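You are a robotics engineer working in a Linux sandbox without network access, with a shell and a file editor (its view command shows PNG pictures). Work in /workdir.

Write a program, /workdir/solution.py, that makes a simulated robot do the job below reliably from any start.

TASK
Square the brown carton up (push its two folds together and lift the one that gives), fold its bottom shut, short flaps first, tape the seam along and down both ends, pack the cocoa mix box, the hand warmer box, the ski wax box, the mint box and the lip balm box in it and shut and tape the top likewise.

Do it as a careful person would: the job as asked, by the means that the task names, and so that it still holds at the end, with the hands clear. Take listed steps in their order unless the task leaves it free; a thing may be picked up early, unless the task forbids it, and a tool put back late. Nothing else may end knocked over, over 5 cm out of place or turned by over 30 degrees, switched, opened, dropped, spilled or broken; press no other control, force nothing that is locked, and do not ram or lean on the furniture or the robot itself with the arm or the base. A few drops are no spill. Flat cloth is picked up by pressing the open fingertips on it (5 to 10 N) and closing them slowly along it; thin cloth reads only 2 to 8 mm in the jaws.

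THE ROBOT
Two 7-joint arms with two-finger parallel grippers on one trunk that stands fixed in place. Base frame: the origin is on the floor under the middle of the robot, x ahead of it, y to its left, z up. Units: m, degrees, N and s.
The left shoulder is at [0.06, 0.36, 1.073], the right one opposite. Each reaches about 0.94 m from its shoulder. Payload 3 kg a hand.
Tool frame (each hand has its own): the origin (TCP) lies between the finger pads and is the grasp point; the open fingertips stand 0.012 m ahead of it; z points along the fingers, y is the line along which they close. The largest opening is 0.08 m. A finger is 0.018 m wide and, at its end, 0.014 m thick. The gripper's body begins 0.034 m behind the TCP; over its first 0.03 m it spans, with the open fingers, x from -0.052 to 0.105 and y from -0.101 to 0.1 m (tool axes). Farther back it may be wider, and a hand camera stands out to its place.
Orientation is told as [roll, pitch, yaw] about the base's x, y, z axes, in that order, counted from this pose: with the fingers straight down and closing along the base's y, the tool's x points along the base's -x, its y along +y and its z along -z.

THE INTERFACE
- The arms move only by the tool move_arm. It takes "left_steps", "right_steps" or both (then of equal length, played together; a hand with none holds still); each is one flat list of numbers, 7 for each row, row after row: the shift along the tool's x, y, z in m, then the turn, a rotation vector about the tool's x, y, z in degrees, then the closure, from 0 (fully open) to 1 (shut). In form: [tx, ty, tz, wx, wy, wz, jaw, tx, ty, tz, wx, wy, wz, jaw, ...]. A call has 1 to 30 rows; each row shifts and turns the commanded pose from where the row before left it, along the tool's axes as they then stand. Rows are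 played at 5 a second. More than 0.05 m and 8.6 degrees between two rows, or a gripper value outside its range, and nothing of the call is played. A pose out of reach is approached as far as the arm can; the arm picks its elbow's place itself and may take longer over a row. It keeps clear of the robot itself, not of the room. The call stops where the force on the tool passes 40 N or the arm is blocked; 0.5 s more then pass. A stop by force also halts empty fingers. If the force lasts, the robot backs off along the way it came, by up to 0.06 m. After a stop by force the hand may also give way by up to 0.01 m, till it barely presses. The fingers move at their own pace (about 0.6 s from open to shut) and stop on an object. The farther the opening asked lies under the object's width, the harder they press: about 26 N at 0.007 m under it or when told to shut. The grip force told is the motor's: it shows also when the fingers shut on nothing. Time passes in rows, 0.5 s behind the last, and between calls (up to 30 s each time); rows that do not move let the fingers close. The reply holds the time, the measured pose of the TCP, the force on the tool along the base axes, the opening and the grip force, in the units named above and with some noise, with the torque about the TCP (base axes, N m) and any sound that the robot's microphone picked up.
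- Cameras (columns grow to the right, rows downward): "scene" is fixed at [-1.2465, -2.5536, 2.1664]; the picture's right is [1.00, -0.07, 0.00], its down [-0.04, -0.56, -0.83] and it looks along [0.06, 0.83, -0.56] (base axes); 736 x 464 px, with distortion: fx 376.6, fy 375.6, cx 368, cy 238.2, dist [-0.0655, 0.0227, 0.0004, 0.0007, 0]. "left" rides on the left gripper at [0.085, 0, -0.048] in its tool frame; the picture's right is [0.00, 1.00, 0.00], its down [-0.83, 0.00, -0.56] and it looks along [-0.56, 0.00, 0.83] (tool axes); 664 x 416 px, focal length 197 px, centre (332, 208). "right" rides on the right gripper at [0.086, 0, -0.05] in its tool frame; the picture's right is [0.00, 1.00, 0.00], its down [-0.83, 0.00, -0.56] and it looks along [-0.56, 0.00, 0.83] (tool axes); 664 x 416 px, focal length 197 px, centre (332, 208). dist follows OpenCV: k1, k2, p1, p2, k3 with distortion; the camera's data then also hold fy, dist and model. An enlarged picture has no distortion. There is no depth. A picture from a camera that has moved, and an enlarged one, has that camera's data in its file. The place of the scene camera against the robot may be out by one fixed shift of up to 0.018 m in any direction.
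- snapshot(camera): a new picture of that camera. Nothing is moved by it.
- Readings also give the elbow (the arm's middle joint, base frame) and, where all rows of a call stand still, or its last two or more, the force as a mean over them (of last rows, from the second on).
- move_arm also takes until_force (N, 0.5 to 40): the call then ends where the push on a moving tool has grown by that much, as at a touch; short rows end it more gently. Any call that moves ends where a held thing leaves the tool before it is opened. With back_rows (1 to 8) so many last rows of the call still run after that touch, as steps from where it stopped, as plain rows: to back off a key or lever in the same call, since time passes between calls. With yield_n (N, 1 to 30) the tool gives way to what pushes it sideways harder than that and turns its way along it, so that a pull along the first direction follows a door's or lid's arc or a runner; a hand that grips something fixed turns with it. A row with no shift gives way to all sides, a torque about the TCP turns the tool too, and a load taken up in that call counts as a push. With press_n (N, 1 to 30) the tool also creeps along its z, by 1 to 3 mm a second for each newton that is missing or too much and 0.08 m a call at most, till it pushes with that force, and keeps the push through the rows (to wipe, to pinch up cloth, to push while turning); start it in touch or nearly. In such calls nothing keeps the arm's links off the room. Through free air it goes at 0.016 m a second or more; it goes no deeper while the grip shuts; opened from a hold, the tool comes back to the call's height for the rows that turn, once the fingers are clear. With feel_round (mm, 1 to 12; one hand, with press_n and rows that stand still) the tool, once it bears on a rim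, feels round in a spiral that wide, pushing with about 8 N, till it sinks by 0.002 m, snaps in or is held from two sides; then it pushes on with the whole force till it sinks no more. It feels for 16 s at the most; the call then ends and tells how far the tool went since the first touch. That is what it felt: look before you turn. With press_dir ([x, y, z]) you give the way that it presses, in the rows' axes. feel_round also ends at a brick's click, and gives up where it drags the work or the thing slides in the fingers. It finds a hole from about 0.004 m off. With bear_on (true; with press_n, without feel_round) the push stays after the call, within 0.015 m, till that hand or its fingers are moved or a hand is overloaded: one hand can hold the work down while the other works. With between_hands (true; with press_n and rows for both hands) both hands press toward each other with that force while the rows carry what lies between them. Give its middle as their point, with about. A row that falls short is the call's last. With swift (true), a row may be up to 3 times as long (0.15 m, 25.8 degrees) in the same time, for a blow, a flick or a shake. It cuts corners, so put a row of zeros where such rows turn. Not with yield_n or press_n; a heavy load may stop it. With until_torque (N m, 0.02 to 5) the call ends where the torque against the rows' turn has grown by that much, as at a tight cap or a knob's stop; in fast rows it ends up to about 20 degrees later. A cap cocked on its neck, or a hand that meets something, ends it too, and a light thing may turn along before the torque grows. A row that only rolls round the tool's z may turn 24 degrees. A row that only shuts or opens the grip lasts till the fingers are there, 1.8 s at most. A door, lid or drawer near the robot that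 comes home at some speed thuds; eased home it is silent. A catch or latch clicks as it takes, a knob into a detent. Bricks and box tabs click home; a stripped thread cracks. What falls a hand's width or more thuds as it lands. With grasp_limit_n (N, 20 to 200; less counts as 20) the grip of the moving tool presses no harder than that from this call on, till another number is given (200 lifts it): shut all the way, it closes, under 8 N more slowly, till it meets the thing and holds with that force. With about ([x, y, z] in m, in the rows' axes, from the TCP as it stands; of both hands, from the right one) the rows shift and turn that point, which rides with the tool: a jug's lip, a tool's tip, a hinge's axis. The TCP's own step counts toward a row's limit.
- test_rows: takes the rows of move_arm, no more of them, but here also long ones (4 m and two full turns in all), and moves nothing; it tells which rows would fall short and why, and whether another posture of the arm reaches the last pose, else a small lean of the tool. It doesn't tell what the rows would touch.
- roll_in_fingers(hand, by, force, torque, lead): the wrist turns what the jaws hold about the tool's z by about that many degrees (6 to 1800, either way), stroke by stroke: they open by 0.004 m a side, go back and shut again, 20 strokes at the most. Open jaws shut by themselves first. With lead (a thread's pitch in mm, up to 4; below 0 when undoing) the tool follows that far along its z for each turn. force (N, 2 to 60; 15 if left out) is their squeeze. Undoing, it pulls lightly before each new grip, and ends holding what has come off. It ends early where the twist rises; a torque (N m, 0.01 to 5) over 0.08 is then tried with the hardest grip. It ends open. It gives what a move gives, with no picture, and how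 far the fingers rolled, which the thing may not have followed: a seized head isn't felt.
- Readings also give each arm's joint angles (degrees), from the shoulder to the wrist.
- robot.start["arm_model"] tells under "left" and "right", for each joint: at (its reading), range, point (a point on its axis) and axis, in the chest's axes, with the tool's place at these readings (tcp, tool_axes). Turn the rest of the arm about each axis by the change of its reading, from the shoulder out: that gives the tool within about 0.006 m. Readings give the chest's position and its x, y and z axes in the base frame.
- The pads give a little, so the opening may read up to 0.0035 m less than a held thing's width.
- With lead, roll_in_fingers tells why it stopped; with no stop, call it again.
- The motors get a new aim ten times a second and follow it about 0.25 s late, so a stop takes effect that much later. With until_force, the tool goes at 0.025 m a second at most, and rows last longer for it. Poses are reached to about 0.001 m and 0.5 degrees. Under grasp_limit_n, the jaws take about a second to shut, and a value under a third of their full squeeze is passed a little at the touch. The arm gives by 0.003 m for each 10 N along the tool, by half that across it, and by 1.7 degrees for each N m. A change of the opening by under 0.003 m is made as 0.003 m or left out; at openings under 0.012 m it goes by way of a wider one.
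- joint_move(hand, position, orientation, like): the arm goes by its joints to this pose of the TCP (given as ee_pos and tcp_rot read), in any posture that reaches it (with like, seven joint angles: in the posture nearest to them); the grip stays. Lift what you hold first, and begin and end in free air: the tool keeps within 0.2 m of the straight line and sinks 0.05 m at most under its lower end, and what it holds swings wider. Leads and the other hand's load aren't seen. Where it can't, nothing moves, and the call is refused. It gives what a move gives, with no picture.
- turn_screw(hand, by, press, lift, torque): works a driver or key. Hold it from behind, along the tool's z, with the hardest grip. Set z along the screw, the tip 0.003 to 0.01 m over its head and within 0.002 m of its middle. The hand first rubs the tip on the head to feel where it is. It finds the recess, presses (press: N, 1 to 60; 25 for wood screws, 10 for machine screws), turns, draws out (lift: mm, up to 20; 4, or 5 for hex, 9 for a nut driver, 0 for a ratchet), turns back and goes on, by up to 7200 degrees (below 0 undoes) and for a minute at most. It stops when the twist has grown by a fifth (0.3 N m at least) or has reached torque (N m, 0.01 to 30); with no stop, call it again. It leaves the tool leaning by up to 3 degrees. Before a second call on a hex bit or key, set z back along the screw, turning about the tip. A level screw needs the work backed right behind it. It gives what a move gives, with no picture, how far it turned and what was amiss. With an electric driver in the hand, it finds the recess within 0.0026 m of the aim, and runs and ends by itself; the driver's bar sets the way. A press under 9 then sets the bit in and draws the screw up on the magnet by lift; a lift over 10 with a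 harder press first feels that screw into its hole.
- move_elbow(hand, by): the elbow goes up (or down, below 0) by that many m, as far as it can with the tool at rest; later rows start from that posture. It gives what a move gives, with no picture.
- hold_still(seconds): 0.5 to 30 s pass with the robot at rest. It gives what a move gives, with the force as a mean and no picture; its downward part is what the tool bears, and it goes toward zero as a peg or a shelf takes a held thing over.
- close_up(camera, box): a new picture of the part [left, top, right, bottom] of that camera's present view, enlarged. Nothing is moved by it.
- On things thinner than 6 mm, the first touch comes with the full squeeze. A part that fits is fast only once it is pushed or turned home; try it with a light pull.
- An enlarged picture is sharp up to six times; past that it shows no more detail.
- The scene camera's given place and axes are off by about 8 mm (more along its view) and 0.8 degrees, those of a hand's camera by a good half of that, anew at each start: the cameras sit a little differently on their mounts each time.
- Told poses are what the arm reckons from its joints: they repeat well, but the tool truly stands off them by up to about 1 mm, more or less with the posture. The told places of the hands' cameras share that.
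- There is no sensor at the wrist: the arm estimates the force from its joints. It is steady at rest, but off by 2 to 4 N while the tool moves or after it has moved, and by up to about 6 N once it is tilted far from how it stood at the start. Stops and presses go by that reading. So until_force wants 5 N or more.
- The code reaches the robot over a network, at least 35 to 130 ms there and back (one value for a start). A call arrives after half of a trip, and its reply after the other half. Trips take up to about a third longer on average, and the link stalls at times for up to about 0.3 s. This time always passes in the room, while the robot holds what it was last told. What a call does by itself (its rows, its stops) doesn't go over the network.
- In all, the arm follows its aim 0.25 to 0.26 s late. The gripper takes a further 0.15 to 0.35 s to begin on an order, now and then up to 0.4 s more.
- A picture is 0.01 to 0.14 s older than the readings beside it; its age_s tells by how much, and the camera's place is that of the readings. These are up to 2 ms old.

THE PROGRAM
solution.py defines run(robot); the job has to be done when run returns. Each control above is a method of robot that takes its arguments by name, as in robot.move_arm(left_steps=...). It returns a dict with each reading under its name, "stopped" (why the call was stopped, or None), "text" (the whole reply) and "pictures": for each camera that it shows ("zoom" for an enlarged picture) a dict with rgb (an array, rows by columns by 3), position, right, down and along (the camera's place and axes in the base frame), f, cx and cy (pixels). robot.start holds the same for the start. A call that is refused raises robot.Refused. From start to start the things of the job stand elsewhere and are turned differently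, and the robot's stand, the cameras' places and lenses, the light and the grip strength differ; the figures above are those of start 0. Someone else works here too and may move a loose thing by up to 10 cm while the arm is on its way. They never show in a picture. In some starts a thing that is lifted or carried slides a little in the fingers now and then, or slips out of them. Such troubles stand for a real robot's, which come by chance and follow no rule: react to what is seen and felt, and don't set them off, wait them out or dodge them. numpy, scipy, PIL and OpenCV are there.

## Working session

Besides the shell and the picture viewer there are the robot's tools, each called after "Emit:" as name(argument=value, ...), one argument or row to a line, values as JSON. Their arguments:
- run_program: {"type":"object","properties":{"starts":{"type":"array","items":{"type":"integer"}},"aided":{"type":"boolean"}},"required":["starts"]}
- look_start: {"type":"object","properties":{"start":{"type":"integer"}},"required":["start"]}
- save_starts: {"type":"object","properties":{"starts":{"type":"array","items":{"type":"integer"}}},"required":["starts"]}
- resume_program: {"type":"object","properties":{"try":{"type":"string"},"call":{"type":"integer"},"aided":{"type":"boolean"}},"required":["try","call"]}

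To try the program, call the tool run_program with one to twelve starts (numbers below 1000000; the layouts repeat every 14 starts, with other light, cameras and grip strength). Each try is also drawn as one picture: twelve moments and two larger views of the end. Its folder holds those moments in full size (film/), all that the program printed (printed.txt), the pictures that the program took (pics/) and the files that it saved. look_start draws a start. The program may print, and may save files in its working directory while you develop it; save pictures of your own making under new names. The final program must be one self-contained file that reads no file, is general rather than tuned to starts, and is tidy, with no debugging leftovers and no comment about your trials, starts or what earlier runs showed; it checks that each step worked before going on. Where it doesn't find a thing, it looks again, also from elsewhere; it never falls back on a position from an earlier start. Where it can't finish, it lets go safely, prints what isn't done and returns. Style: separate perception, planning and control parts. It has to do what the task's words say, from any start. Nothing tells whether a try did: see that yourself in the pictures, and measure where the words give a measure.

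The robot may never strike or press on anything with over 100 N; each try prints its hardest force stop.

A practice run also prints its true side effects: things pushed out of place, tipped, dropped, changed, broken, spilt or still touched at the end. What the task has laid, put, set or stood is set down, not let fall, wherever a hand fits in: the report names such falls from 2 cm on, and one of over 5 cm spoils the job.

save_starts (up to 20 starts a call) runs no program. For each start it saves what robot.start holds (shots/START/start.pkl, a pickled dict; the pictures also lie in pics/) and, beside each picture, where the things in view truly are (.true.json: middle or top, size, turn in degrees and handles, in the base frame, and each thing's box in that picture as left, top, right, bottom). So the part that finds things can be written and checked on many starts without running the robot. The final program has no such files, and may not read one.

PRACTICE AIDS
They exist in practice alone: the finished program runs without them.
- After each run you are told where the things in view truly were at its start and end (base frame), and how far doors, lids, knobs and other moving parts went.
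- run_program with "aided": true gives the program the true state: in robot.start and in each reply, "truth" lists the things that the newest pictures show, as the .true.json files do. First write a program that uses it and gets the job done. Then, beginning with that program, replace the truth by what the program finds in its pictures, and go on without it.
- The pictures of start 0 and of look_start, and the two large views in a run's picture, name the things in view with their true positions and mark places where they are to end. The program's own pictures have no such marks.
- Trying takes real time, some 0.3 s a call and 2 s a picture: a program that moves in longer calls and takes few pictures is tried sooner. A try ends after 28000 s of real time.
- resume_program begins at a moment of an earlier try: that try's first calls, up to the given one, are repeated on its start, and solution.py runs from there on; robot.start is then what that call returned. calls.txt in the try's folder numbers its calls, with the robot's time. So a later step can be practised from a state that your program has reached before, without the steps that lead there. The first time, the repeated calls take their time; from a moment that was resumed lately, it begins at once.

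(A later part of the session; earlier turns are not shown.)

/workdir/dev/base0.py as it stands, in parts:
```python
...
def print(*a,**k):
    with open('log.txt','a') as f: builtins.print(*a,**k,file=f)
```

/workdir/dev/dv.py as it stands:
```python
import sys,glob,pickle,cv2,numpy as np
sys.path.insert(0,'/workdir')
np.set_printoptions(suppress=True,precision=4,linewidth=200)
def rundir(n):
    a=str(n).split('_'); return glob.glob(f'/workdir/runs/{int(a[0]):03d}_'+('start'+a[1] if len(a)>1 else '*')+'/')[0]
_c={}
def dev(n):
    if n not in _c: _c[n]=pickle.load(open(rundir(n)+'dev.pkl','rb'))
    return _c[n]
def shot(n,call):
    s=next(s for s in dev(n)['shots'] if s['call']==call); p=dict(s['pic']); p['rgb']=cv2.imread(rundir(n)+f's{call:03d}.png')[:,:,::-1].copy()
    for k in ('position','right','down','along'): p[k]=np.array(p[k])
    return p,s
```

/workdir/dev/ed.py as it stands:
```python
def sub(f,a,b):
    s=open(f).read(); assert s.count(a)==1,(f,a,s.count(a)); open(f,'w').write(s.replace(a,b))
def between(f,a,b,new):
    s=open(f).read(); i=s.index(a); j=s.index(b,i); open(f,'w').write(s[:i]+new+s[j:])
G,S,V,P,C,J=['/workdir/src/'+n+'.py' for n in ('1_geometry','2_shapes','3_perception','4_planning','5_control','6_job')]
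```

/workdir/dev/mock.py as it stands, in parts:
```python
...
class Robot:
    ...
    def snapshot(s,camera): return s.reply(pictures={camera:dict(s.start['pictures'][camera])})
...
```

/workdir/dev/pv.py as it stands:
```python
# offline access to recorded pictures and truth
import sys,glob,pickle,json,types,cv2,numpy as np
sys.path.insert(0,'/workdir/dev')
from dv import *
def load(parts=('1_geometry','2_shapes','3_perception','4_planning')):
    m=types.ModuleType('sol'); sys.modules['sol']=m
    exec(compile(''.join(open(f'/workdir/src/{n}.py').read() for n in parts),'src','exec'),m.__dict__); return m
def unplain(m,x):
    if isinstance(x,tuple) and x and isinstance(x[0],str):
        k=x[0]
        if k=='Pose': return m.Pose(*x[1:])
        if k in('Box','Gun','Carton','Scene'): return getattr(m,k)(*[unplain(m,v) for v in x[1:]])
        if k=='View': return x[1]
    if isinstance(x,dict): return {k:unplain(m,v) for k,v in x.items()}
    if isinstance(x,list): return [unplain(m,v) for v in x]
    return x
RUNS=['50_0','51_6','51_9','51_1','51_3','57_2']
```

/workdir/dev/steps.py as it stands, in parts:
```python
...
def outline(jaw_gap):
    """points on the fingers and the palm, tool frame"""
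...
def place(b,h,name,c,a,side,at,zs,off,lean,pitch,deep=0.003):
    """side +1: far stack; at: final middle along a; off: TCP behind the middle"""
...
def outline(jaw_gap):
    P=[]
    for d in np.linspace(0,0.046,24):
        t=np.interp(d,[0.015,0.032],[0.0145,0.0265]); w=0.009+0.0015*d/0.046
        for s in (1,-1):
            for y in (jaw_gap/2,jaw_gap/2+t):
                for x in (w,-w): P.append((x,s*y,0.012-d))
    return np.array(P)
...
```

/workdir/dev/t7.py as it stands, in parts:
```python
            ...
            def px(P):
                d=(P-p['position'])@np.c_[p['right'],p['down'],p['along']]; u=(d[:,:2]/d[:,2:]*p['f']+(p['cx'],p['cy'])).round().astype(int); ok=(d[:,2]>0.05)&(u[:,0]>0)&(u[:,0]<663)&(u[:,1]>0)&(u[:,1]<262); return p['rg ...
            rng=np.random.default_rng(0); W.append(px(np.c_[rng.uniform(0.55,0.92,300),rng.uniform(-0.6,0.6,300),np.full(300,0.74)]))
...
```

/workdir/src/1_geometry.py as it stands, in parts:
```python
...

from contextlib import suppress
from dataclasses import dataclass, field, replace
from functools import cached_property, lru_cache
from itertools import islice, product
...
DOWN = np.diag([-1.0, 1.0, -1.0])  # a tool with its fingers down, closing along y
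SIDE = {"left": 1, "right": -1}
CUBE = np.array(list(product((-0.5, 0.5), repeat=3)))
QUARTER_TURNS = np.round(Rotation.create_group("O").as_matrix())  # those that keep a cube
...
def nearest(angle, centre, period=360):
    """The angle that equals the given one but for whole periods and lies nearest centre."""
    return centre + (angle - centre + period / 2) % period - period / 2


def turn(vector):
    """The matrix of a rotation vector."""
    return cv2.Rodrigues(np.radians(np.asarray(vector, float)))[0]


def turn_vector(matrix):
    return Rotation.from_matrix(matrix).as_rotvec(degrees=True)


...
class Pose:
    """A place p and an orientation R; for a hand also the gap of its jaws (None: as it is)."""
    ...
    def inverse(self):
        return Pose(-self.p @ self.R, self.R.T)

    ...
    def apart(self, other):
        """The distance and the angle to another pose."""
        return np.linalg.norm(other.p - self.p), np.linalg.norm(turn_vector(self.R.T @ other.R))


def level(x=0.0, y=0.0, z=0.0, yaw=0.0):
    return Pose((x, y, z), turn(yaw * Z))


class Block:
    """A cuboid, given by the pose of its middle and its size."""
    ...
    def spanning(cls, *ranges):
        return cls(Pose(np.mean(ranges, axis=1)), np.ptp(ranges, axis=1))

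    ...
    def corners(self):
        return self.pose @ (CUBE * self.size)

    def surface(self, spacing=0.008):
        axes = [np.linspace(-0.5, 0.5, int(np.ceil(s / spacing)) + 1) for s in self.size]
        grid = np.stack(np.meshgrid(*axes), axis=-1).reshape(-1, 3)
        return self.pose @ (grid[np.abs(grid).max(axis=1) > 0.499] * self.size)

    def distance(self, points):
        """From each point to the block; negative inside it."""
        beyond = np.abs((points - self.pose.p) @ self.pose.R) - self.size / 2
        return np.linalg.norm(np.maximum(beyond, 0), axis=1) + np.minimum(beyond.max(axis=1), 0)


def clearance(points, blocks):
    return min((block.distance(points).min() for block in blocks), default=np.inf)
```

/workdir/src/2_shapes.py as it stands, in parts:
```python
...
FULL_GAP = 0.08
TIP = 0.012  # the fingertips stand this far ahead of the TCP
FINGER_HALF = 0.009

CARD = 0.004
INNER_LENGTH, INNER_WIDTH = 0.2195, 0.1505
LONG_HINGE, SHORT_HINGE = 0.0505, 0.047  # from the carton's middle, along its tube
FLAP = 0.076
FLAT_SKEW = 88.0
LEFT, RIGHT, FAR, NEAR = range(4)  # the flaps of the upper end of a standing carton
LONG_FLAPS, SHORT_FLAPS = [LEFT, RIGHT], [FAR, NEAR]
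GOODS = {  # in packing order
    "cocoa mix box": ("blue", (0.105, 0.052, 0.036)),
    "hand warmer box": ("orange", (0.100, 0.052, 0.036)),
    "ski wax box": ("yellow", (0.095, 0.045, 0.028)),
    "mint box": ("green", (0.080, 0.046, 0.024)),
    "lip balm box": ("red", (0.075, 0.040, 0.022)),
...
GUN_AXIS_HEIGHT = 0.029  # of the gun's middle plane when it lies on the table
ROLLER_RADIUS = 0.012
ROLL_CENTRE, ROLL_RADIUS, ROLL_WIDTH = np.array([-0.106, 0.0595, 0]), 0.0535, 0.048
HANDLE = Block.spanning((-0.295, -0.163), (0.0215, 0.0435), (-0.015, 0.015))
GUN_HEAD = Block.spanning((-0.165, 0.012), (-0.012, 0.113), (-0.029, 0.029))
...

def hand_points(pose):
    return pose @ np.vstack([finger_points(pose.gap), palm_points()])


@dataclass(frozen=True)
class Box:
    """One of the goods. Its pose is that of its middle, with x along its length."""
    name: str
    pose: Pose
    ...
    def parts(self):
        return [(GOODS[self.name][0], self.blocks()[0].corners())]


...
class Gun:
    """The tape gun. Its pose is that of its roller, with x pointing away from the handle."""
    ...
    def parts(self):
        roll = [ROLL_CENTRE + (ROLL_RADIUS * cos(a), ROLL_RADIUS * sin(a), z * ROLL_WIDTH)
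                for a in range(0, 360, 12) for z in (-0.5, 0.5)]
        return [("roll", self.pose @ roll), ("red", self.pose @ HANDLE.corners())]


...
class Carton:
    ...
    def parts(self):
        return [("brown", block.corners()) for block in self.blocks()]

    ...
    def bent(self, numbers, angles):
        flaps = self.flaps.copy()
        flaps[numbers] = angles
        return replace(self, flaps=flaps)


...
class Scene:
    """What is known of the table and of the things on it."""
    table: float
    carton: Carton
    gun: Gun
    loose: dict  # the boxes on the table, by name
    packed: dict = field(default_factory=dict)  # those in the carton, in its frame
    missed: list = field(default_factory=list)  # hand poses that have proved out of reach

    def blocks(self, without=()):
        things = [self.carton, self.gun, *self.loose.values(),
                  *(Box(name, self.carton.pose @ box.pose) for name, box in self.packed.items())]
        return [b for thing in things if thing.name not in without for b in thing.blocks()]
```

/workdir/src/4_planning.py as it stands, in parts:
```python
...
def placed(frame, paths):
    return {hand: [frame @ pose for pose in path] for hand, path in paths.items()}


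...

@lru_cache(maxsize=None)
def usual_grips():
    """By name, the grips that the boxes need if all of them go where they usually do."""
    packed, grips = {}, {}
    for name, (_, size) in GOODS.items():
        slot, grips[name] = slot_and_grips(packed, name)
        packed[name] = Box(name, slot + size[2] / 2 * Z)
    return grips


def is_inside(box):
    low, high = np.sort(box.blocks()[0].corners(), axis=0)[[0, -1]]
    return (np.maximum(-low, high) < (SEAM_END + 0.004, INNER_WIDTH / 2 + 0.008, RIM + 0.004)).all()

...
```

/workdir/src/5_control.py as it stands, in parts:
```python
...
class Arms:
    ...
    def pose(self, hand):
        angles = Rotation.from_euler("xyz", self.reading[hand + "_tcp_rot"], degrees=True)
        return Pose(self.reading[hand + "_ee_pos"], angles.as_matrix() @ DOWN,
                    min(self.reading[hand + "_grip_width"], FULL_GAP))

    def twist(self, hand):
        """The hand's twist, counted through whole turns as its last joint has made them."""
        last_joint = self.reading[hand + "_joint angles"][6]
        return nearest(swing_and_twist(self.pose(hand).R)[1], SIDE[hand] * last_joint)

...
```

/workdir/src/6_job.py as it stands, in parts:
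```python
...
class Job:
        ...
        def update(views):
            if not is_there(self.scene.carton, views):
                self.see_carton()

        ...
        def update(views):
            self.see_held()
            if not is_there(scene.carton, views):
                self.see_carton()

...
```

```bash
cd /workdir && python3 - <<'E'
import sys; sys.path.insert(0,'dev')
from ed import *
sub(G,'''from contextlib import suppress
''','''from contextlib import suppress
from copy import copy
''')
sub(G,'''        return np.linalg.norm(np.maximum(beyond, 0), axis=1) + np.minimum(beyond.max(axis=1), 0)
''','''        return np.linalg.norm(np.maximum(beyond, 0), axis=1) + np.minimum(beyond.max(axis=1), 0)

    def hit(self, eye, rays):
        """How many of its own lengths each ray from an eye goes to meet the block, or inf."""
        start, way = (eye - self.pose.p) @ self.pose.R, self.pose.R.T @ rays.T + 1e-12
        middle, half = -start[:, None] / way, self.size[:, None] / 2 / np.abs(way)
        enter, leave = (middle - half).max(axis=0), (middle + half).min(axis=0)
        return np.where((0 < enter) & (enter < leave), enter, np.inf)
''')
sub(G,'''def clearance(points, blocks):
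    return min((block.distance(points).min() for block in blocks), default=np.inf)
''','''def clearance(points, blocks):
    return min((block.distance(points).min() for block in blocks), default=np.inf)


def first_hit(eye, rays, blocks):
    return np.min([block.hit(eye, rays) for block in blocks], axis=0)
''')
between(S,'@lru_cache(maxsize=None)\ndef palm_points','def hand_points','''@lru_cache(maxsize=None)
def palm_points():
    return np.vstack([block.surface(spacing) for block, spacing in PALM])


def hand_blocks(pose):
    fingers = [Block.spanning((-half, half), side * (pose.gap / 2 + np.array(across)), along)
               for side in (1, -1) for half, across, along in (
                   (0.01, (-0.001, 0.017), (-0.008, TIP + 0.001)), (0.012, (0, 0.03), (-0.04, -0.008)))]
    return [block.placed(pose) for block in fingers + [block for block, _ in PALM]]


''')
sub(S,'''FINGER_HALF = 0.009
''','''FINGER_HALF = 0.009
PALM = [  # the hand's body, rear block, camera, its bracket and the wrist; with a point spacing
    (Block.spanning((-0.02, 0.02), (-0.102, 0.102), (-0.1, -0.034)), 0.011),
    (Block.spanning((-0.055, -0.02), (-0.016, 0.016), (-0.083, -0.047)), 0.012),
    (Block(Pose((0.0935, 0, -0.0688), turn(-25 * Y)), (0.028, 0.044, 0.025)), 0.012),
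    (Block.spanning((0.02, 0.08), (-0.016, 0.016), (-0.09, -0.064)), 0.016),
    (Block.spanning((-0.05, 0.05), (-0.055, 0.055), (-0.26, -0.11)), 0.04)]
''')
sub(S,"return [(GOODS[self.name][0], self.blocks()[0].corners())]","return [(GOODS[self.name][0], self.blocks()[0])]")
between(S,'''        roll = [ROLL_CENTRE''','''

@dataclass(frozen=True)
class Carton''','''        return [("red", HANDLE.placed(self.pose)), *(("tape", bar.placed(self.pose)) for bar in ROLL)]
''')
sub(S,'''ROLL_CENTRE, ROLL_RADIUS, ROLL_WIDTH = np.array([-0.106, 0.0595, 0]), 0.0535, 0.048
''','''ROLL = [Block(level(-0.106, 0.0595, 0, yaw), (0.106, 0.0211, 0.048))  # bars that make up a disc
        for yaw in np.arange(0, 180, 22.5)]
''')
sub(S,'''return [("brown", block.corners()) for block in self.blocks()]''','''return [("brown", block) for block in self.blocks()]''')
sub(S,'''        return [b for thing in things if thing.name not in without for b in thing.blocks()]''','''        return [block for thing in things if thing and thing.name not in without
                for block in thing.blocks()]''')
sub(S,'''    carton: Carton
    gun: Gun
    loose: dict  # the boxes on the table, by name
''','''    carton: Carton = None
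    gun: Gun = None
    loose: dict = field(default_factory=dict)  # the boxes on the table, by name
''')
sub(S,'''def hand_points(pose):''','''def hand_pose(reading, hand):
    angles = Rotation.from_euler("xyz", reading[hand + "_tcp_rot"], degrees=True)
    return Pose(reading[hand + "_ee_pos"], angles.as_matrix() @ DOWN,
                min(reading[hand + "_grip_width"], FULL_GAP))


def hand_points(pose):''')
between(C,'''        angles = Rotation.from_euler("xyz", self.reading''','''
    def twist''','''        return hand_pose(self.reading, hand)
''')
E
grep -n "ROLL_" src/*.py
cat > src/3_perception.py <<'E'
# ======================================================================================
# Perception: the shapes are fitted to their outlines in the hand cameras' pictures
# ======================================================================================

COLOURS = {  # the middle and half the width of the range of hues, and the least saturation
    "blue": (222, 25, 0.32), "orange": (18, 9, 0.5), "yellow": (48, 12, 0.42),
    "green": (138, 40, 0.3), "red": (0, 11, 0.35), "tape": (28, 9, 0.6), "brown": (32, 14, 0.3)}
COARSE = 4  # pixels to a cell of the map of what stands before the camera
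FAR_TO_FINE = (0.03, 0.02, 0.012, 0.008, 0.005, 0.005)  # how far edges are looked for, by round
STEPS = np.linspace(-1, 1, 25)  # across an edge


def ramp(value, middle, width):
    return np.clip(0.5 + (value - middle) / width, 0, 1)


class View:
    """A picture from a hand's camera, whose told pose is corrected by that of its mount."""

    def __init__(self, hand, picture, reading, mount):
        self.hand, self.mount = hand, mount
        self.told = Pose(picture["position"],
                         np.column_stack([picture[axis] for axis in ("right", "down", "along")]))
        self.focus, self.centre = picture["f"], np.array([picture["cx"], picture["cy"]]) - 0.5
        rgb = cv2.GaussianBlur(np.float32(picture["rgb"]) / 255, (0, 0), 0.7)
        _, saturation, value = cv2.split(cv2.cvtColor(rgb, cv2.COLOR_RGB2HSV))
        greys = rgb[(saturation < 0.28) & (0.2 < value) & (value < 0.9)]
        if len(greys) > 5000:
            rgb /= np.median(greys / greys.mean(axis=1, keepdims=True), axis=0)
        self.tones, self.hsv = np.sqrt(rgb), cv2.split(cv2.cvtColor(rgb, cv2.COLOR_RGB2HSV))
        self.likenesses = {}
        self.screen = self.depths([b for h in SIDE for b in hand_blocks(hand_pose(reading, h))])

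    @property
    def camera(self):
        return self.told @ self.mount

    def depths(self, blocks):
        """A coarse map of how far off the camera sees blocks."""
        rows, columns = (np.arange(COARSE / 2, size, COARSE) for size in self.tones.shape[:2])
        cells = (np.stack(np.meshgrid(columns, rows), axis=-1) - self.centre) / self.focus
        rays = np.insert(cells, 2, 1, axis=-1).reshape(-1, 3) @ self.camera.R.T
        depths = first_hit(self.camera.p, rays, blocks).reshape(len(rows), -1)
        return cv2.erode(np.float32(np.minimum(depths, 9)), np.ones((3, 3)))

    def behind(self, blocks):
        """This view, knowing that these blocks hide what lies behind them."""
        view = copy(self)
        view.screen = np.minimum(self.screen, self.depths(blocks)) if blocks else self.screen
        return view

    def likeness(self, colour):
        """For each pixel, from -1 if it has not a colour to 1 if it has; 0 in the dark."""
        if colour not in self.likenesses:
            (hue, saturation, value), (middle, half, least) = self.hsv, COLOURS[colour]
            has = ramp(-np.abs(nearest(hue, middle) - middle), -half, 6) * ramp(saturation, least, 0.14)
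            self.likenesses[colour] = np.float32((2 * has - 1) * ramp(value, 0.08, 0.08))
        return self.likenesses[colour]

    def project(self, points):
        """For a table of points: their pixels, and whether they are in plain sight."""
        local = np.float32(self.camera.inverse() @ points)
        depth = np.maximum(local[..., 2], 0.001)
        pixels = np.float32(local[..., :2] * (self.focus / depth)[..., None] + self.centre)
        screen = cv2.remap(self.screen, (pixels - 1.5) / COARSE, None, cv2.INTER_NEAREST)
        return pixels, (0.02 < depth) & (depth < screen)

    def shows(self, colour, points):
        """The likeness to a colour at a table of points; 0 where they are out of sight."""
        pixels, in_sight = self.project(points)
        return cv2.remap(self.likeness(colour), pixels, None, cv2.INTER_LINEAR) * in_sight


class Eyes:
    def __init__(self, robot):
        self.robot = robot
        self.mounts = {hand: Pose() for hand in SIDE}

    def look(self, *hands):
        replies = {hand: self.robot.snapshot(camera=hand) for hand in hands}
        return [View(hand, reply["pictures"][hand], reply, self.mounts[hand])
                for hand, reply in replies.items()]


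# ---- Matching edges ----

@lru_cache(maxsize=None)
def edge_samples(sizes, spacing=0.007):
    """Points along the edges of blocks: the block's number, and in its frame the point, the
    edge's direction and the normals of both its faces."""
    numbers, samples = [], []
    for (number, size), axis, u, v in product(enumerate(sizes), range(3), (1, -1), (1, -1)):
        along, one, other = np.roll(np.eye(3), -axis, axis=0) * ((1,), (u,), (v,))
        count = int(size[axis] / spacing)
        for share in (np.arange(count) + 0.5) / max(count, 1) - 0.5:
            numbers.append(number)
            samples.append([(share * along + (one + other) / 2) * size, along, one, other])
    return np.array(numbers), np.array(samples)


def in_room(blocks, numbers, samples):
    """Samples of blocks' edges, brought into the base frame."""
    turned = np.einsum("nij,nkj->nki", np.array([b.pose.R for b in blocks])[numbers], samples)
    turned[:, 0] += np.array([block.pose.p for block in blocks])[numbers]
    return turned.transpose(1, 0, 2)


class Outline:
    """The edges of things that a view should show, and where it shows them within a reach.

    Across each edge, the thing ends where its colour does and the tones change most. Each
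    match is a plane through the camera, in which its point of the edge should lie.
    """

    def __init__(self, view, parts, reach):
        colours, blocks = zip(*parts)
        eye = view.camera.p
        numbers, samples = edge_samples(tuple(tuple(block.size) for block in blocks))
        points, along, one, other = in_room(blocks, numbers, samples)
        rays = points - eye
        distance = np.linalg.norm(rays, axis=1)
        outward = np.cross(along, rays)
        outward *= (np.sign((outward * (one + other)).sum(axis=1))
                    / np.linalg.norm(outward, axis=1))[:, None]
        keep = np.flatnonzero((rays * one).sum(axis=1) * (rays * other).sum(axis=1) < 0)
        beyond = (first_hit(eye, (rays + 0.002 * outward)[keep], blocks) - 1) * distance[keep]
        self.whole = max((beyond > 0.015).sum(), 1)
        seen = (beyond > 0.015) & view.project(points[None, keep])[1][0]
        keep, is_free = keep[seen], np.isinf(beyond[seen])
        self.view, self.numbers, self.samples = view, numbers[keep], samples[keep, :1]
        self.grain = 0.0006 + distance[keep] / view.focus  # how well an edge can be placed
        self.planes, self.sharp, self.coloured = np.zeros((0, 3)), np.zeros(0), np.zeros(0)
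        if len(keep):
            across = outward[keep] * np.maximum(reach, 3 * self.grain)[:, None]
            lines = points[keep, None] + STEPS[:, None] * across[:, None]
            ends = self.find_ends(lines, np.array(colours)[self.numbers], is_free)
            planes = np.cross(along[keep], ends - eye) @ view.camera.R
            self.planes = planes / np.linalg.norm(planes, axis=1, keepdims=True)

    def find_ends(self, lines, colours, is_free):
        pixels, in_sight = self.view.project(lines)
        likeness = np.zeros(in_sight.shape)
        for colour in set(colours):
            likeness[colours == colour] = self.view.shows(colour, lines[colours == colour])
        run = np.cumsum(np.maximum(likeness, 0.5 * likeness) * is_free[:, None], axis=1)
        run -= np.minimum.accumulate(np.minimum(run, 0), axis=1)
        tones = cv2.remap(self.view.tones, pixels, None, cv2.INTER_LINEAR)
        contrast = np.linalg.norm(tones[:, 4:] - tones[:, :-4], axis=2) * in_sight[:, 4:] * in_sight[:, :-4]
        contrast = np.pad(contrast / (contrast + 0.08), ((0, 0), (2, 2)))
        best = np.argmax(run / 8 + contrast - 0.3 * STEPS ** 2, axis=1)
        rows = np.arange(len(best))
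        self.sharp, self.coloured = contrast[rows, best], likeness[:, 2:10].max(axis=1)
        return lines[rows, best]

    def gaps(self, blocks, mount=Pose()):
        """How far the edges' points lie off their matches, in units of their grain."""
        points = (self.view.camera @ mount).inverse() @ in_room(blocks, self.numbers, self.samples)[0]
        return (points * self.planes).sum(axis=1) / self.grain


def solve(views, build, spread, reaches):
    """The changes, each of about its spread, for which what build makes of them fits the
    views best. Build gives the parts of things, and a change of each camera's mount."""
    def gaps(x):
        parts, mounts = build(x * spread)
        blocks = [block for _, block in parts]
        return np.concatenate([outline.gaps(blocks, outline.view.mount.inverse() @ mounts[outline.view.hand]
                                            if mounts else Pose()) for outline in outlines])

    x, free = np.zeros(len(spread)), np.eye(len(spread))[np.nonzero(spread)]
    for reach in reaches:
        parts, mounts = build(x * spread)
        for view in views if mounts else ():
            view.mount = mounts[view.hand]
        outlines = [Outline(view, parts, reach) for view in views]
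        now, step = gaps(x), np.zeros(len(free))
        slopes = np.column_stack([(gaps(x + 0.01 * change) - now) / 0.01 for change in free])
        trust = 0.2 + np.concatenate([outline.sharp for outline in outlines])
        scale = reach / 0.006
        for shrink in (2, 1.4, 1, 0.8):
            weights = trust / (1 + ((now + slopes @ step) / (scale * shrink)) ** 2) ** 2 / (4 * scale ** 2)
            step = -np.linalg.solve(slopes.T * weights @ slopes + np.eye(len(free)),
                                    slopes.T * weights @ now + free @ x)
        x = x + step @ free
    return x * spread


def evidence(views, thing):
    """How many points of a thing's outline the views confirm, how many they could, and the
    largest share of the outline that any of them has in sight."""
    parts = thing.parts()
    outlines = [Outline(view, parts, 0.007) for view in views]
    confirmed = [(np.abs(outline.gaps([block for _, block in parts])) < 1.1)
                 & (outline.sharp > 0.3) & (outline.coloured > -0.3) for outline in outlines]
    return (sum(map(np.sum, confirmed)), sum(map(len, confirmed)),
            max(len(outline.numbers) / outline.whole for outline in outlines))


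def agreement(views, thing):
    confirmed, possible, in_sight = evidence(views, thing)
    return confirmed / (possible + 3) * min(in_sight / 0.4, 1)


def changed(thing, change, frame=None):
    """A thing shifted and turned, along the axes of a frame or else about its own place. For
    the carton, further numbers change its skew and its upper flaps."""
    frame = frame or Pose(thing.pose.p)
    thing = replace(thing, pose=frame @ Pose(change[:3], turn(change[3:6])) @ frame.inverse() @ thing.pose)
    if len(change) > 6:
        thing = replace(thing, skew=thing.skew + change[6], flaps=thing.flaps + np.pad(change[7:], (0, 4)))
    return thing


def fitted(views, thing, spread, reaches=FAR_TO_FINE, frame=None):
    change = solve(views, lambda x: (changed(thing, x, frame).parts(), None), np.array(spread), reaches)
    return changed(thing, change, frame)


def best_of(views, candidates, good=0.72, least=0.5):
    """The first candidate that agrees well with the views, else the best one, or None."""
    best = least, None
    for thing in candidates:
        best = max(best, (agreement(views, thing), thing), key=itemgetter(0))
        if best[0] > good:
            break
    return best[1]


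def likely_places(views, thing, yaws, count=3):
    """A thing, moved to those places on the table and turned by those yaws at which it covers
    most of its colours. The places lie apart from each other."""
    grid = np.stack(np.meshgrid(np.arange(0.46, 1.05, 0.012), np.arange(-0.8, 0.7, 0.012), 0), axis=-1)
    places, base = grid.reshape(-1, 3), thing.pose.p * (1, 1, 0)
    scores = np.zeros((len(yaws), len(places)))
    for colour in {colour for colour, _ in thing.parts()}:
        inner = np.vstack([block.pose @ (CUBE * block.size * share) for share in (0.3, 0.8)
                           for own, block in thing.parts() if own == colour])
        inner = inner[np.random.default_rng(0).permutation(len(inner))[:32]] - base
        for (row, yaw), view in product(enumerate(yaws), views):
            likeness = view.shows(colour, places[:, None] + inner @ turn(yaw * Z).T)
            scores[row] += np.maximum(likeness, 0.3 * likeness).mean(axis=1)
    for _ in range(count):
        row, column = np.unravel_index(scores.argmax(), scores.shape)
        if scores[row, column] > 0.1:
            yield changed(thing, np.r_[places[column] - base, yaws[row] * Z])
        scores[:, np.linalg.norm(places - places[column], axis=1) < 0.04] = 0
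E
cat > dev/pt.py <<'E'
# perception test helpers
from pv import *
import time
m=load(); globals().update({k:v for k,v in m.__dict__.items() if not k.startswith('__')})
MOUNTS={}
def view(r,call,mounts=None):
    p,s=shot(r,call); v=View(s['hand'],p,s['reading'],(mounts or MOUNTS.get(r) or {}).get(s['hand'],Pose())); v.rgb=p['rgb']; v.call=call; return v
def cases(r):
    for k,v,a,o,t in dev(r)['cases']: yield k,unplain(m,v),unplain(m,a),unplain(m,o),t
def err(a,b,period=180):
    if a is None: return 'NONE'
    d=(a.pose.p-b.pose.p)*1000; s=f"{d[0]:.1f},{d[1]:.1f},{d[2]:.1f} yaw{nearest(a.pose.yaw-b.pose.yaw,0,period):.1f}"
    if isinstance(a,Carton): s+=f" skew{a.skew-b.skew:.1f} fl{np.round(a.flaps-b.flaps)[:4].astype(int).tolist()}"
    return s
def draw(v,things,reach=0.007,sc=1.5,blind=True):
    im=cv2.resize(v.rgb[:,:,::-1],None,fx=sc,fy=sc,interpolation=cv2.INTER_CUBIC)
    if blind:
        k=cv2.resize(v.screen,im.shape[1::-1],interpolation=cv2.INTER_NEAREST)<8; im[k]=im[k]*0.7+np.array([76,0,76])
    for t in things:
        if t is None: continue
        o=Outline(v,t.parts(),reach); B=[b for _,b in t.parts()]
        if not len(o.numbers): continue
        px=v.project(in_room(B,o.numbers,o.samples))[0][0]; ok=(np.abs(o.gaps(B))<1.1)&(o.sharp>0.3)&(o.coloured>-0.3)
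        for p,g in zip(px,ok): cv2.circle(im,tuple(np.round(((p+0.5)*sc-0.5)*8).astype(int).tolist()),10,(0,255,0) if g else (0,0,255),-1,cv2.LINE_AA,3)
    im=im[::-1,::-1].copy(); cv2.putText(im,str(v.call),(3,14),0,0.5,(0,0,0),3); cv2.putText(im,str(v.call),(3,14),0,0.5,(0,255,255),1); return im
def sheet(ims,cols,out='/workdir/v/a.png'):
    while len(ims)%cols: ims=ims+[ims[0]*0]
    cv2.imwrite(out,np.vstack([np.hstack(ims[i:i+cols]) for i in range(0,len(ims),cols)]))
E
cat > dev/p1.py <<'E'
from pt import *
r='51_6'
k,vs,a,S,t=[c for c in cases(r) if c[0]=='things'][1]
t0=time.time(); V=[view(r,c) for c in vs]; print(time.time()-t0)
T=[S.carton,S.gun,*S.loose.values()]
F=[]
for t in T:
    t0=time.time(); W=[v.behind(S.blocks(without=[t.name])) for v in V]; t1=time.time()
    f=fitted(W,changed(t,np.array([0.01,-0.01,0,0,0,8])),[0.03,0.03,0,0,0,20]); F.append(f); print(t.name,err(f,t),round(agreement(W,f),2),evidence(W,f),round(t1-t0,2),round(time.time()-t1,2))
sheet([draw(v,F) for v in V[:4]],2)
E
cd dev && python3 p1.py
```

```text
0.24999785423278809
carton 0.0,-0.9,0.0 yaw0.1 skew0.0 fl[0, 0, 0, 0] 0.67 (np.int64(1139), 1692, np.float64(1.0)) 0.01 0.22
tape gun -2.5,-6.1,0.0 yaw-0.9 0.8 (np.int64(423), 526, np.float64(1.0)) 0.03 0.13
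cocoa mix box -2.9,0.5,0.0 yaw-1.2 0.69 (np.int64(212), 306, np.float64(1.0)) 0.03 0.07
hand warmer box -1.0,-1.2,0.0 yaw0.6 0.75 (np.int64(223), 294, np.float64(1.0)) 0.03 0.07
ski wax box -1.6,-2.2,0.0 yaw-0.5 0.68 (np.int64(155), 226, np.float64(1.0)) 0.03 0.06
mint box -2.3,-4.9,0.0 yaw-2.7 0.71 (np.int64(177), 247, np.float64(1.0)) 0.03 0.07
lip balm box -0.1,-2.3,0.0 yaw-2.3 0.68 (np.int64(185), 270, np.float64(1.0)) 0.03 0.05
```

View /workdir/v/a.png

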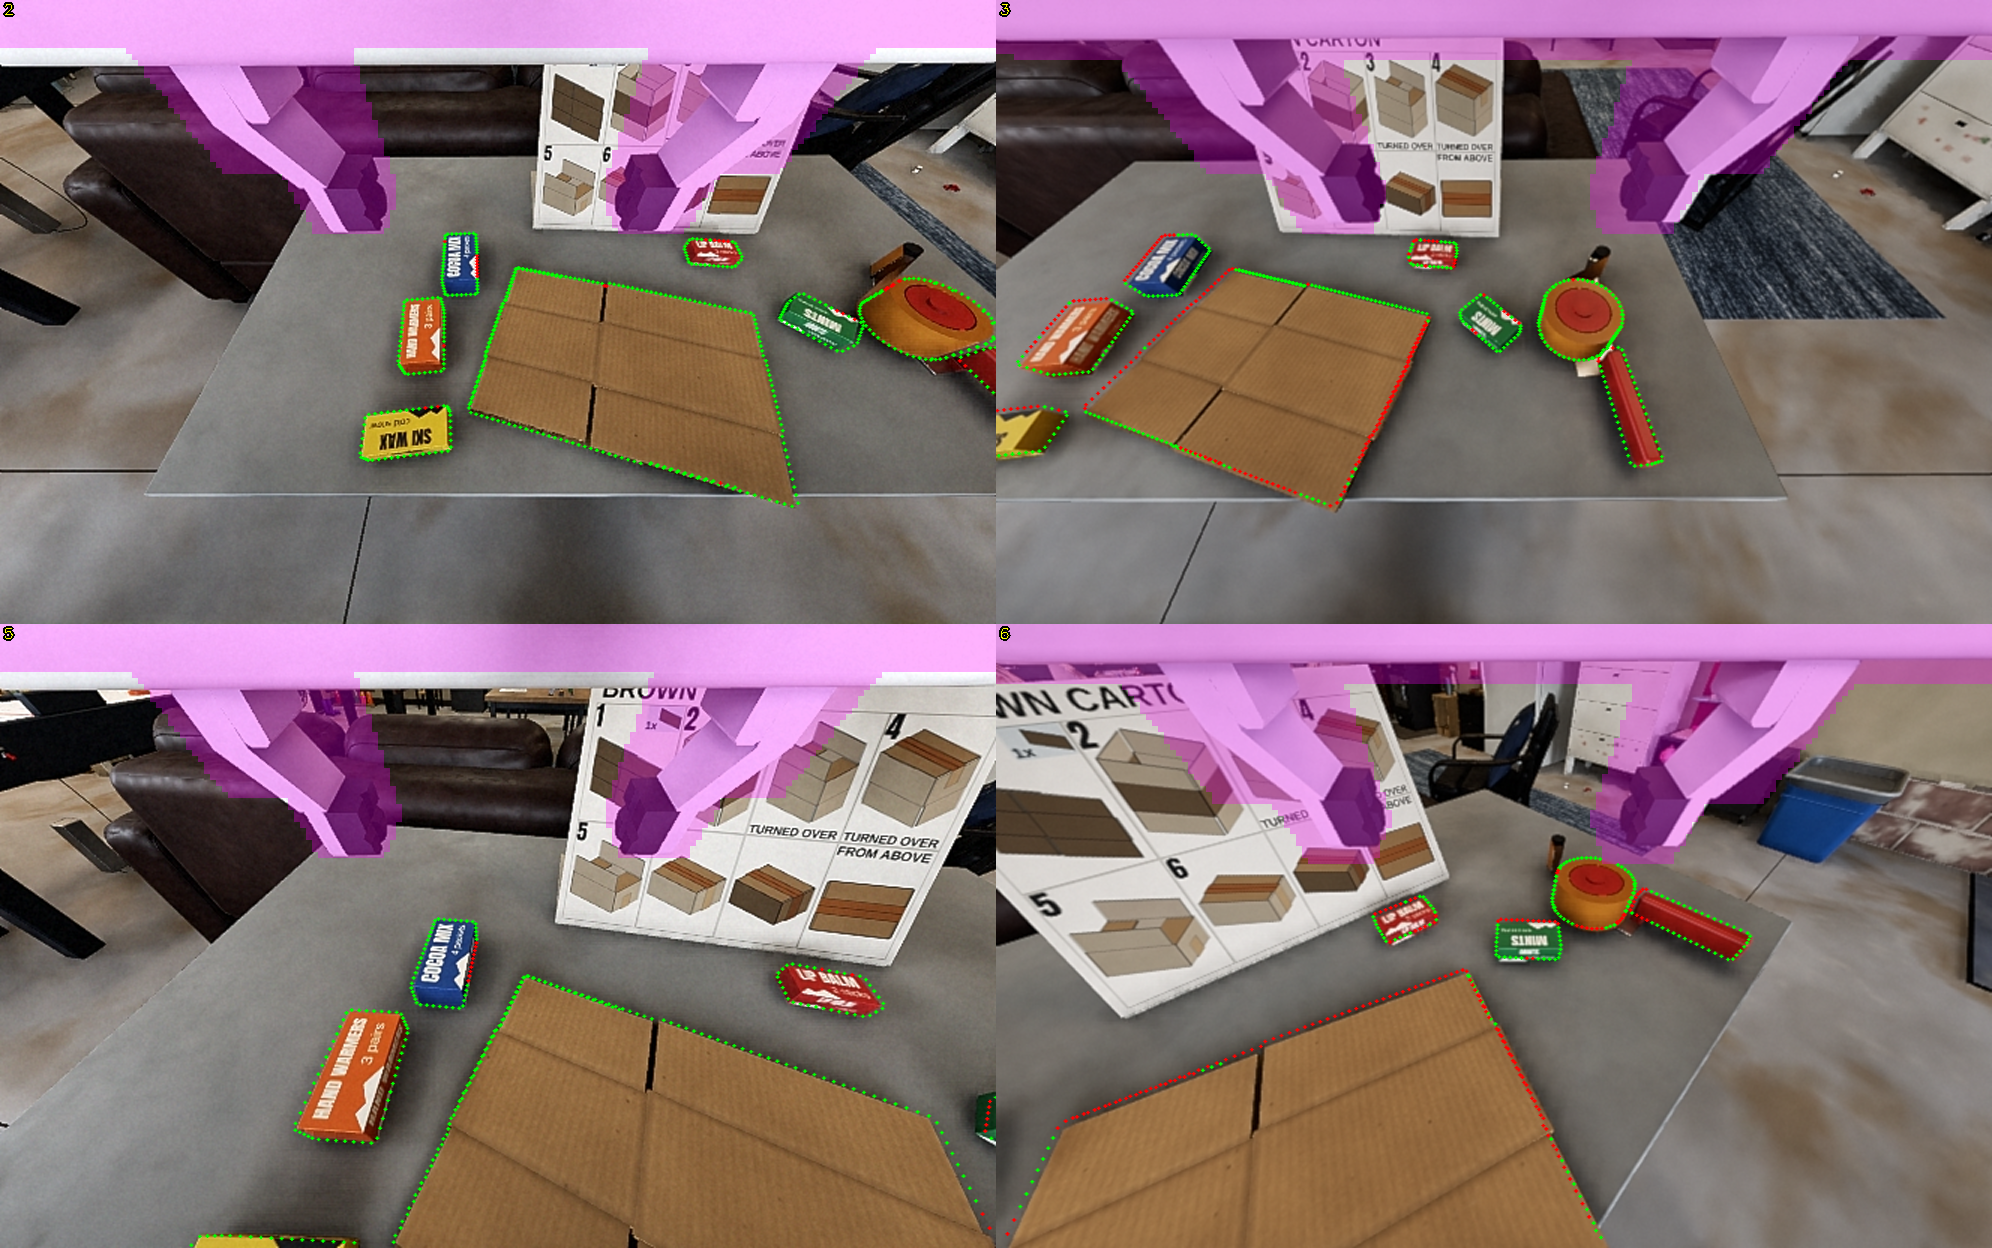

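```bash
cd /workdir && cat >> src/3_perception.py <<'E'


# ---- Finding things: each finder gives None if the views do not show the thing ----

ON_TABLE = (0.03, 0.03, 0, 0, 0, 15)  # spreads: shifts along and turns about x, y, z
ANYHOW = (0.02, 0.02, 0.012, 8, 8, 15)


def find_flat_carton(views, table):
    """The carton as it lies at first. That also tells about how high the table is."""
    guesses = (Carton(level(z=table + rise), "flat", FLAT_SKEW) for rise in (0, -0.04, 0.04))
    return best_of(views, (fitted(views, guess, (0.03, 0.03, 0.03, 0, 0, 15), (0.05, *FAR_TO_FINE))
                           for at_height in guesses
                           for guess in likely_places(views, at_height, range(-45, 46, 9), 1)),
                   0.4, 0.25)


def calibrated(views, scene, table):
    """With the table's true height: the scene and the cameras' mounts that fit all views."""
    things = [scene.carton, scene.gun, *scene.loose.values()]
    things = [changed(thing, np.r_[(table - scene.table) * Z, 0, 0, 0]) for thing in things]

    def split(changes):
        changes = changes.reshape(-1, 6)
        return ([changed(thing, change) for thing, change in zip(things, changes[2:])],
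                {hand: Pose(change[:3], turn(change[3:])) for hand, change in zip(SIDE, changes)})

    def build(changes):
        found, mounts = split(changes)
        return [part for thing in found for part in thing.parts()], mounts

    spread = np.r_[(0.004, 0.004, 0.004, 0.5, 0.5, 0.5) * 2, ON_TABLE * len(things)]
    (carton, gun, *boxes), mounts = split(solve(views, build, spread, (*FAR_TO_FINE[1:], 0.005)))
    return Scene(table, carton, gun, {box.name: box for box in boxes}), mounts


def find_gun(views, scene):
    views = [view.behind(scene.blocks(without=[Gun.name])) for view in views]

    def guesses():
        if scene.gun:
            yield Gun(level(*scene.gun.pose.p[:2], scene.table + GUN_AXIS_HEIGHT, scene.gun.pose.yaw))
        yield from likely_places(views, Gun(level(z=scene.table + GUN_AXIS_HEIGHT)), range(0, 360, 12))

    return best_of(views, (fitted(views, guess, ON_TABLE) for guess in guesses()))


def find_box(views, name, scene):
    """Where it was; else anywhere on the table, on any face; else on something or aslant."""
    others = scene.blocks(without=[name, Gun.name])
    others += [Block(block.pose, block.size + 0.015) for block in scene.gun.blocks()]  # red, too
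    views = [view.behind(others) for view in views]
    size, old = np.array(GOODS[name][1]), scene.loose.get(name)

    def resting(pose, height):
        stance = max(QUARTER_TURNS, key=lambda frame: np.trace(frame.T @ pose.R) + 9 * frame[2] @ pose.R[2])
        lie = level(*pose.p[:2], height + np.abs(stance[2]) @ size / 2, Pose(R=pose.R @ stance.T).yaw)
        return Box(name, lie @ Pose(R=stance))

    def candidates():
        if old:
            on_table = resting(old.pose, scene.table)
            is_down = old.pose.apart(on_table.pose)[0] < 0.004
            yield fitted(views, on_table, ON_TABLE) if is_down else fitted(views, old, ANYHOW)
        tried = []
        for stance in (np.eye(3), turn(90 * X), turn(90 * Y)):
            for place in likely_places(views, resting(Pose(R=stance), scene.table), range(0, 180, 30)):
                tried += [fitted(views, changed(place, np.r_[0, 0, 0, yaw * Z]), ON_TABLE)
                          for yaw in (0, 45, -45)]
                yield max(tried[-3:], key=lambda box: agreement(views, box))
        for rise in (0.01, 0.04, 0.08):
            for place in likely_places(views, resting(Pose(), scene.table + rise), range(0, 180, 15), 2):
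                yield fitted(views, place, np.multiply(ANYHOW, 2), (0.03, *FAR_TO_FINE))

    return best_of(views, candidates())


def find_held(views, guess, hand):
    """A held thing can slide and turn between the flats of the jaws."""
    return best_of(views, (fitted(views, changed(guess, np.r_[0, 0, 0, turned * Y], hand),
                                  (0.01, 0.001, 0.006, 1, 10, 1), FAR_TO_FINE[2:], hand)
                           for turned in (0, 12, -12, 25, -25)))


def find_carton(views, scene, bends=()):
    """Near where it should be, else anywhere. The flaps that were bent may stand anyhow."""
    views = [view.behind(scene.blocks(without=[Carton.name])) for view in views]
    old = scene.carton
    flaps = [8 * (old.stance == "standing")] * 4
    spread = (*ON_TABLE, 8, *flaps)

    def support(carton):
        confirmed, possible, _ = evidence(views, carton)
        return confirmed - 0.3 * possible

    def settled(carton):
        carton = fitted(views, carton, spread)
        for number in bends if carton.stance == "standing" else ():
            carton = max((carton, *(carton.bent([number], angle) for angle in range(-96, 100, 3))), key=support)
        return fitted(views, carton, spread, FAR_TO_FINE[3:])

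    def candidates():
        yield settled(old)
        for guess in likely_places(views, old, range(-30, 31, 6), 2):
            yield settled(guess)

    return best_of(views, candidates(), 0.6, 0.4)


def is_there(views, scene):
    """Whether views from near by show the carton where it is believed to be."""
    views = [view.behind(scene.blocks(without=[Carton.name])) for view in views]
    seen = fitted(views, scene.carton, ON_TABLE)
    return agreement(views, seen) > 0.3 and np.less(seen.pose.apart(scene.carton.pose), (0.008, 4)).all()
E
cat > dev/p2.py <<'E'
from pt import *
M={}
for r in sys.argv[1:] or RUNS+['57_3','57_9','57_1']:
    k,vs,a,S,t=[c for c in cases(r) if c[0]=='things'][1]
    t0=time.time(); V=[view(r,c) for c in vs]
    c=find_flat_carton(V[:2],0.75); print(r,'first',err(c,S.carton),round(agreement(V[:2],c),2),round(time.time()-t0,1))
    sc=Scene(c.pose.p[2],c); sc.gun=find_gun(V,sc)
    for n in GOODS: sc.loose[n]=find_box(V,n,sc)
    print('  ',[(round(agreement(V,t),2) if t else None) for t in (sc.gun,*sc.loose.values())],round(time.time()-t0,1))
    if None in (sc.gun,*sc.loose.values()): sc=S
    s2,mounts=calibrated(V,sc,0.74); M[r]={h:(p.p,p.R) for h,p in mounts.items()}
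    print('  ',[err(a,b) for a,b in zip((s2.carton,s2.gun,*s2.loose.values()),(S.carton,S.gun,*S.loose.values()))])
    print('  ',[round(agreement(V,t),2) for t in (s2.carton,s2.gun,*s2.loose.values())],{h:((p.p*1000).round(1).tolist(),turn_vector(p.R).round(2).tolist()) for h,p in mounts.items()},round(time.time()-t0,1))
pickle.dump(M,open('/workdir/dev/mounts.pkl','wb'))
E
cd dev && python3 p2.py 2>&1 | sed 's/np.float64//g; s/ skew0.0 fl\[0, 0, 0, 0\]//; s/,0.0 yaw/ y/g; s/,-0.0 yaw/ y/g'
```

```text
50_0 first 8.5,7.3,-12.4 yaw-0.5 0.66 0.5
   [(0.53), (0.59), (0.56), (0.55), (0.55), (0.63)] 22.5
   ['0.2,0.7,-0.1 yaw-0.0', '0.8,0.3 y-0.4', '-3.9,-0.2,9.6 yaw-1.6', '0.3,1.1 y0.0', '-0.2,-0.9,10.9 yaw-0.2', '-3.1,5.9,11.6 yaw-0.3', '-0.9,2.5,3.3 yaw0.8']
   [(0.97), (0.84), (0.53), (0.66), (0.53), (0.58), (0.93)] {'left': ([-3.2, 0.1, -14.5], [-0.01, -0.26, -0.16]), 'right': ([0.3, -1.6, 5.8], [-0.21, 0.57, 0.3])} 23.1
51_6 first -0.8,-2.0,-2.3 yaw0.0 0.87 0.6
   [(0.78), (0.72), (0.8), (0.73), (0.8), (0.79)] 10.5
   ['0.8,-0.9,0.4 yaw0.0', '0.0,-1.2 y-0.8', '-0.5,0.3 y-0.5', '0.8,-0.5 y0.4', '-0.7,-1.0 y-0.9', '0.4,-1.2 y-0.0', '0.8,-1.4 y-1.3']
   [(0.98), (0.87), (0.76), (0.83), (0.79), (0.84), (0.88)] {'left': ([-0.8, 4.6, -1.0], [0.35, 0.13, 0.15]), 'right': ([3.6, 1.3, 2.9], [-0.29, 0.15, 0.22])} 11.1
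51_9 first -0.2,-2.9,1.3 yaw-0.3 0.87 0.6
   [(0.67), (0.73), (0.5), (0.75), (0.68), (0.64)] 17.3
   ['-0.9,0.3,0.7 yaw-0.1', '0.5,1.3 y0.3', '0.5,0.8 y-1.0', '-1.5,1.2 y-0.2', '1.9,2.1,-4.3 yaw-1.4', '-0.4,-0.6,-0.4 yaw-0.3', '-1.9,0.7,3.3 yaw-0.2']
   [(0.99), (0.89), (0.79), (0.7), (0.95), (0.77), (0.67)] {'left': ([0.1, 0.4, 10.8], [0.1, -0.1, 0.29]), 'right': ([2.3, -1.6, 0.3], [-0.07, 0.11, -0.0])} 17.9
51_1 first 0.5,-4.1,0.3 yaw-0.7 0.94 0.6
   [(0.74), (0.69), (0.72), (0.84), (0.75), (0.69)] 15.9
   ['0.3,-1.0,0.4 yaw-0.1', '-2.3,1.0 y-0.5', '1.3,1.8,-4.4 yaw-2.2', '0.7,-0.0,-2.4 yaw0.0', '-1.0,-1.7 y-2.3', '-0.8,1.0 y-0.4', '-3.2,-0.5,1.1 yaw-4.1']
   [(0.99), (0.89), (0.71), (0.76), (0.95), (0.82), (0.9)] {'left': ([0.2, -3.8, -3.9], [-0.39, 0.36, -0.06]), 'right': ([0.2, -3.5, 3.4], [-0.21, 0.46, -0.15])} 16.4
51_3 first -0.6,2.7,5.8 yaw0.5 0.88 0.6
   [(0.82), (0.61), (0.64), (0.81), (0.69), (0.75)] 19.1
   ['0.6,-0.1 y-0.2', '1.1,-1.0 y-0.6', '0.4,-0.0 y-0.4', '0.8,0.1 y0.0', '0.2,-0.6 y-1.4', '-0.1,-0.0,-0.7 yaw-0.1', '0.1,-0.2,-0.6 yaw-2.3']
   [(0.99), (0.93), (0.8), (0.79), (0.95), (0.83), (0.92)] {'left': ([-0.5, 2.2, 2.8], [0.2, -0.11, -0.09]), 'right': ([-1.9, -3.0, -0.3], [0.16, -0.5, -0.01])} 19.8
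57_2 first 2.3,3.6,-3.8 yaw0.0 0.7 0.6
   [(0.55), (0.63), (0.67), (0.7), (0.71), (0.64)] 23.7
   ['-0.4,-0.2,-0.3 yaw-0.2', '-0.1,-1.3 y-0.3', '-353.5,426.2,100.5 yaw-29.3', '1.8,0.8 y-0.1', '0.1,-1.8,3.7 yaw1.4', '-1.7,-1.3,-3.5 yaw0.3', '-1.1,-0.8,-3.1 yaw-0.8']
   [(0.98), (0.84), (0.63), (0.75), (0.81), (0.86), (0.79)] {'left': ([-4.0, -0.3, -4.4], [-0.11, -0.06, 0.21]), 'right': ([1.3, -2.8, 8.7], [-0.38, 0.23, 0.48])} 24.2
57_3 first -0.6,2.7,5.9 yaw0.5 0.88 0.5
   [(0.82), (0.62), (0.63), (0.81), (0.68), (0.75)] 18.0
   ['0.5,-0.2,0.1 yaw-0.2', '1.0,-0.8 y-0.5', '0.2,-0.2,-0.4 yaw-1.3', '2.6,1.6,-3.5 yaw0.6', '0.1,-0.7 y-1.4', '-0.2,0.1,-0.3 yaw-0.2', '-0.1,-0.4,-0.9 yaw-2.3']
   [(0.99), (0.93), (0.86), (0.75), (0.95), (0.82), (0.91)] {'left': ([-0.6, 2.1, 2.8], [0.2, -0.11, -0.09]), 'right': ([-2.0, -2.9, -0.2], [0.2, -0.49, 0.01])} 18.6
57_9 first -0.3,-3.0,1.3 yaw-0.3 0.87 0.5
   [(0.68), (0.74), None, (0.75), (0.69), (0.65)] 18.1
   ['-0.9,0.3,0.5 yaw-0.1', '-0.2,1.0,0.5 yaw0.1', '0.4,0.6,0.5 yaw-1.1', '-1.3,0.9,0.5 yaw-0.3', '-0.1,0.4,0.5 yaw-0.3', '-0.5,-0.0,0.5 yaw0.2', '-0.5,0.0,0.5 yaw-0.4']
   [(0.99), (0.88), (0.78), (0.71), (0.99), (0.81), (0.77)] {'left': ([-0.3, 0.6, 10.8], [0.08, -0.06, 0.34]), 'right': ([2.0, -2.0, -0.0], [-0.12, 0.13, 0.04])} 18.7
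57_1 first 0.6,-4.1 y-0.7 0.93 0.6
   [(0.74), (0.67), (0.73), (0.83), (0.74), (0.71)] 16.1
   ['0.1,-0.9,0.5 yaw-0.1', '-2.1,1.1 y-0.6', '0.5,1.5,-4.0 yaw-1.9', '-0.2,-0.9,-1.0 yaw-0.2', '-1.2,-1.3 y-2.1', '-0.9,1.1 y-0.4', '-2.8,-0.2 y-3.9']
   [(0.99), (0.89), (0.72), (0.75), (0.96), (0.82), (0.86)] {'left': ([-0.0, -4.0, -4.1], [-0.39, 0.37, -0.07]), 'right': ([-0.0, -3.4, 3.4], [-0.19, 0.52, -0.17])} 16.7
```

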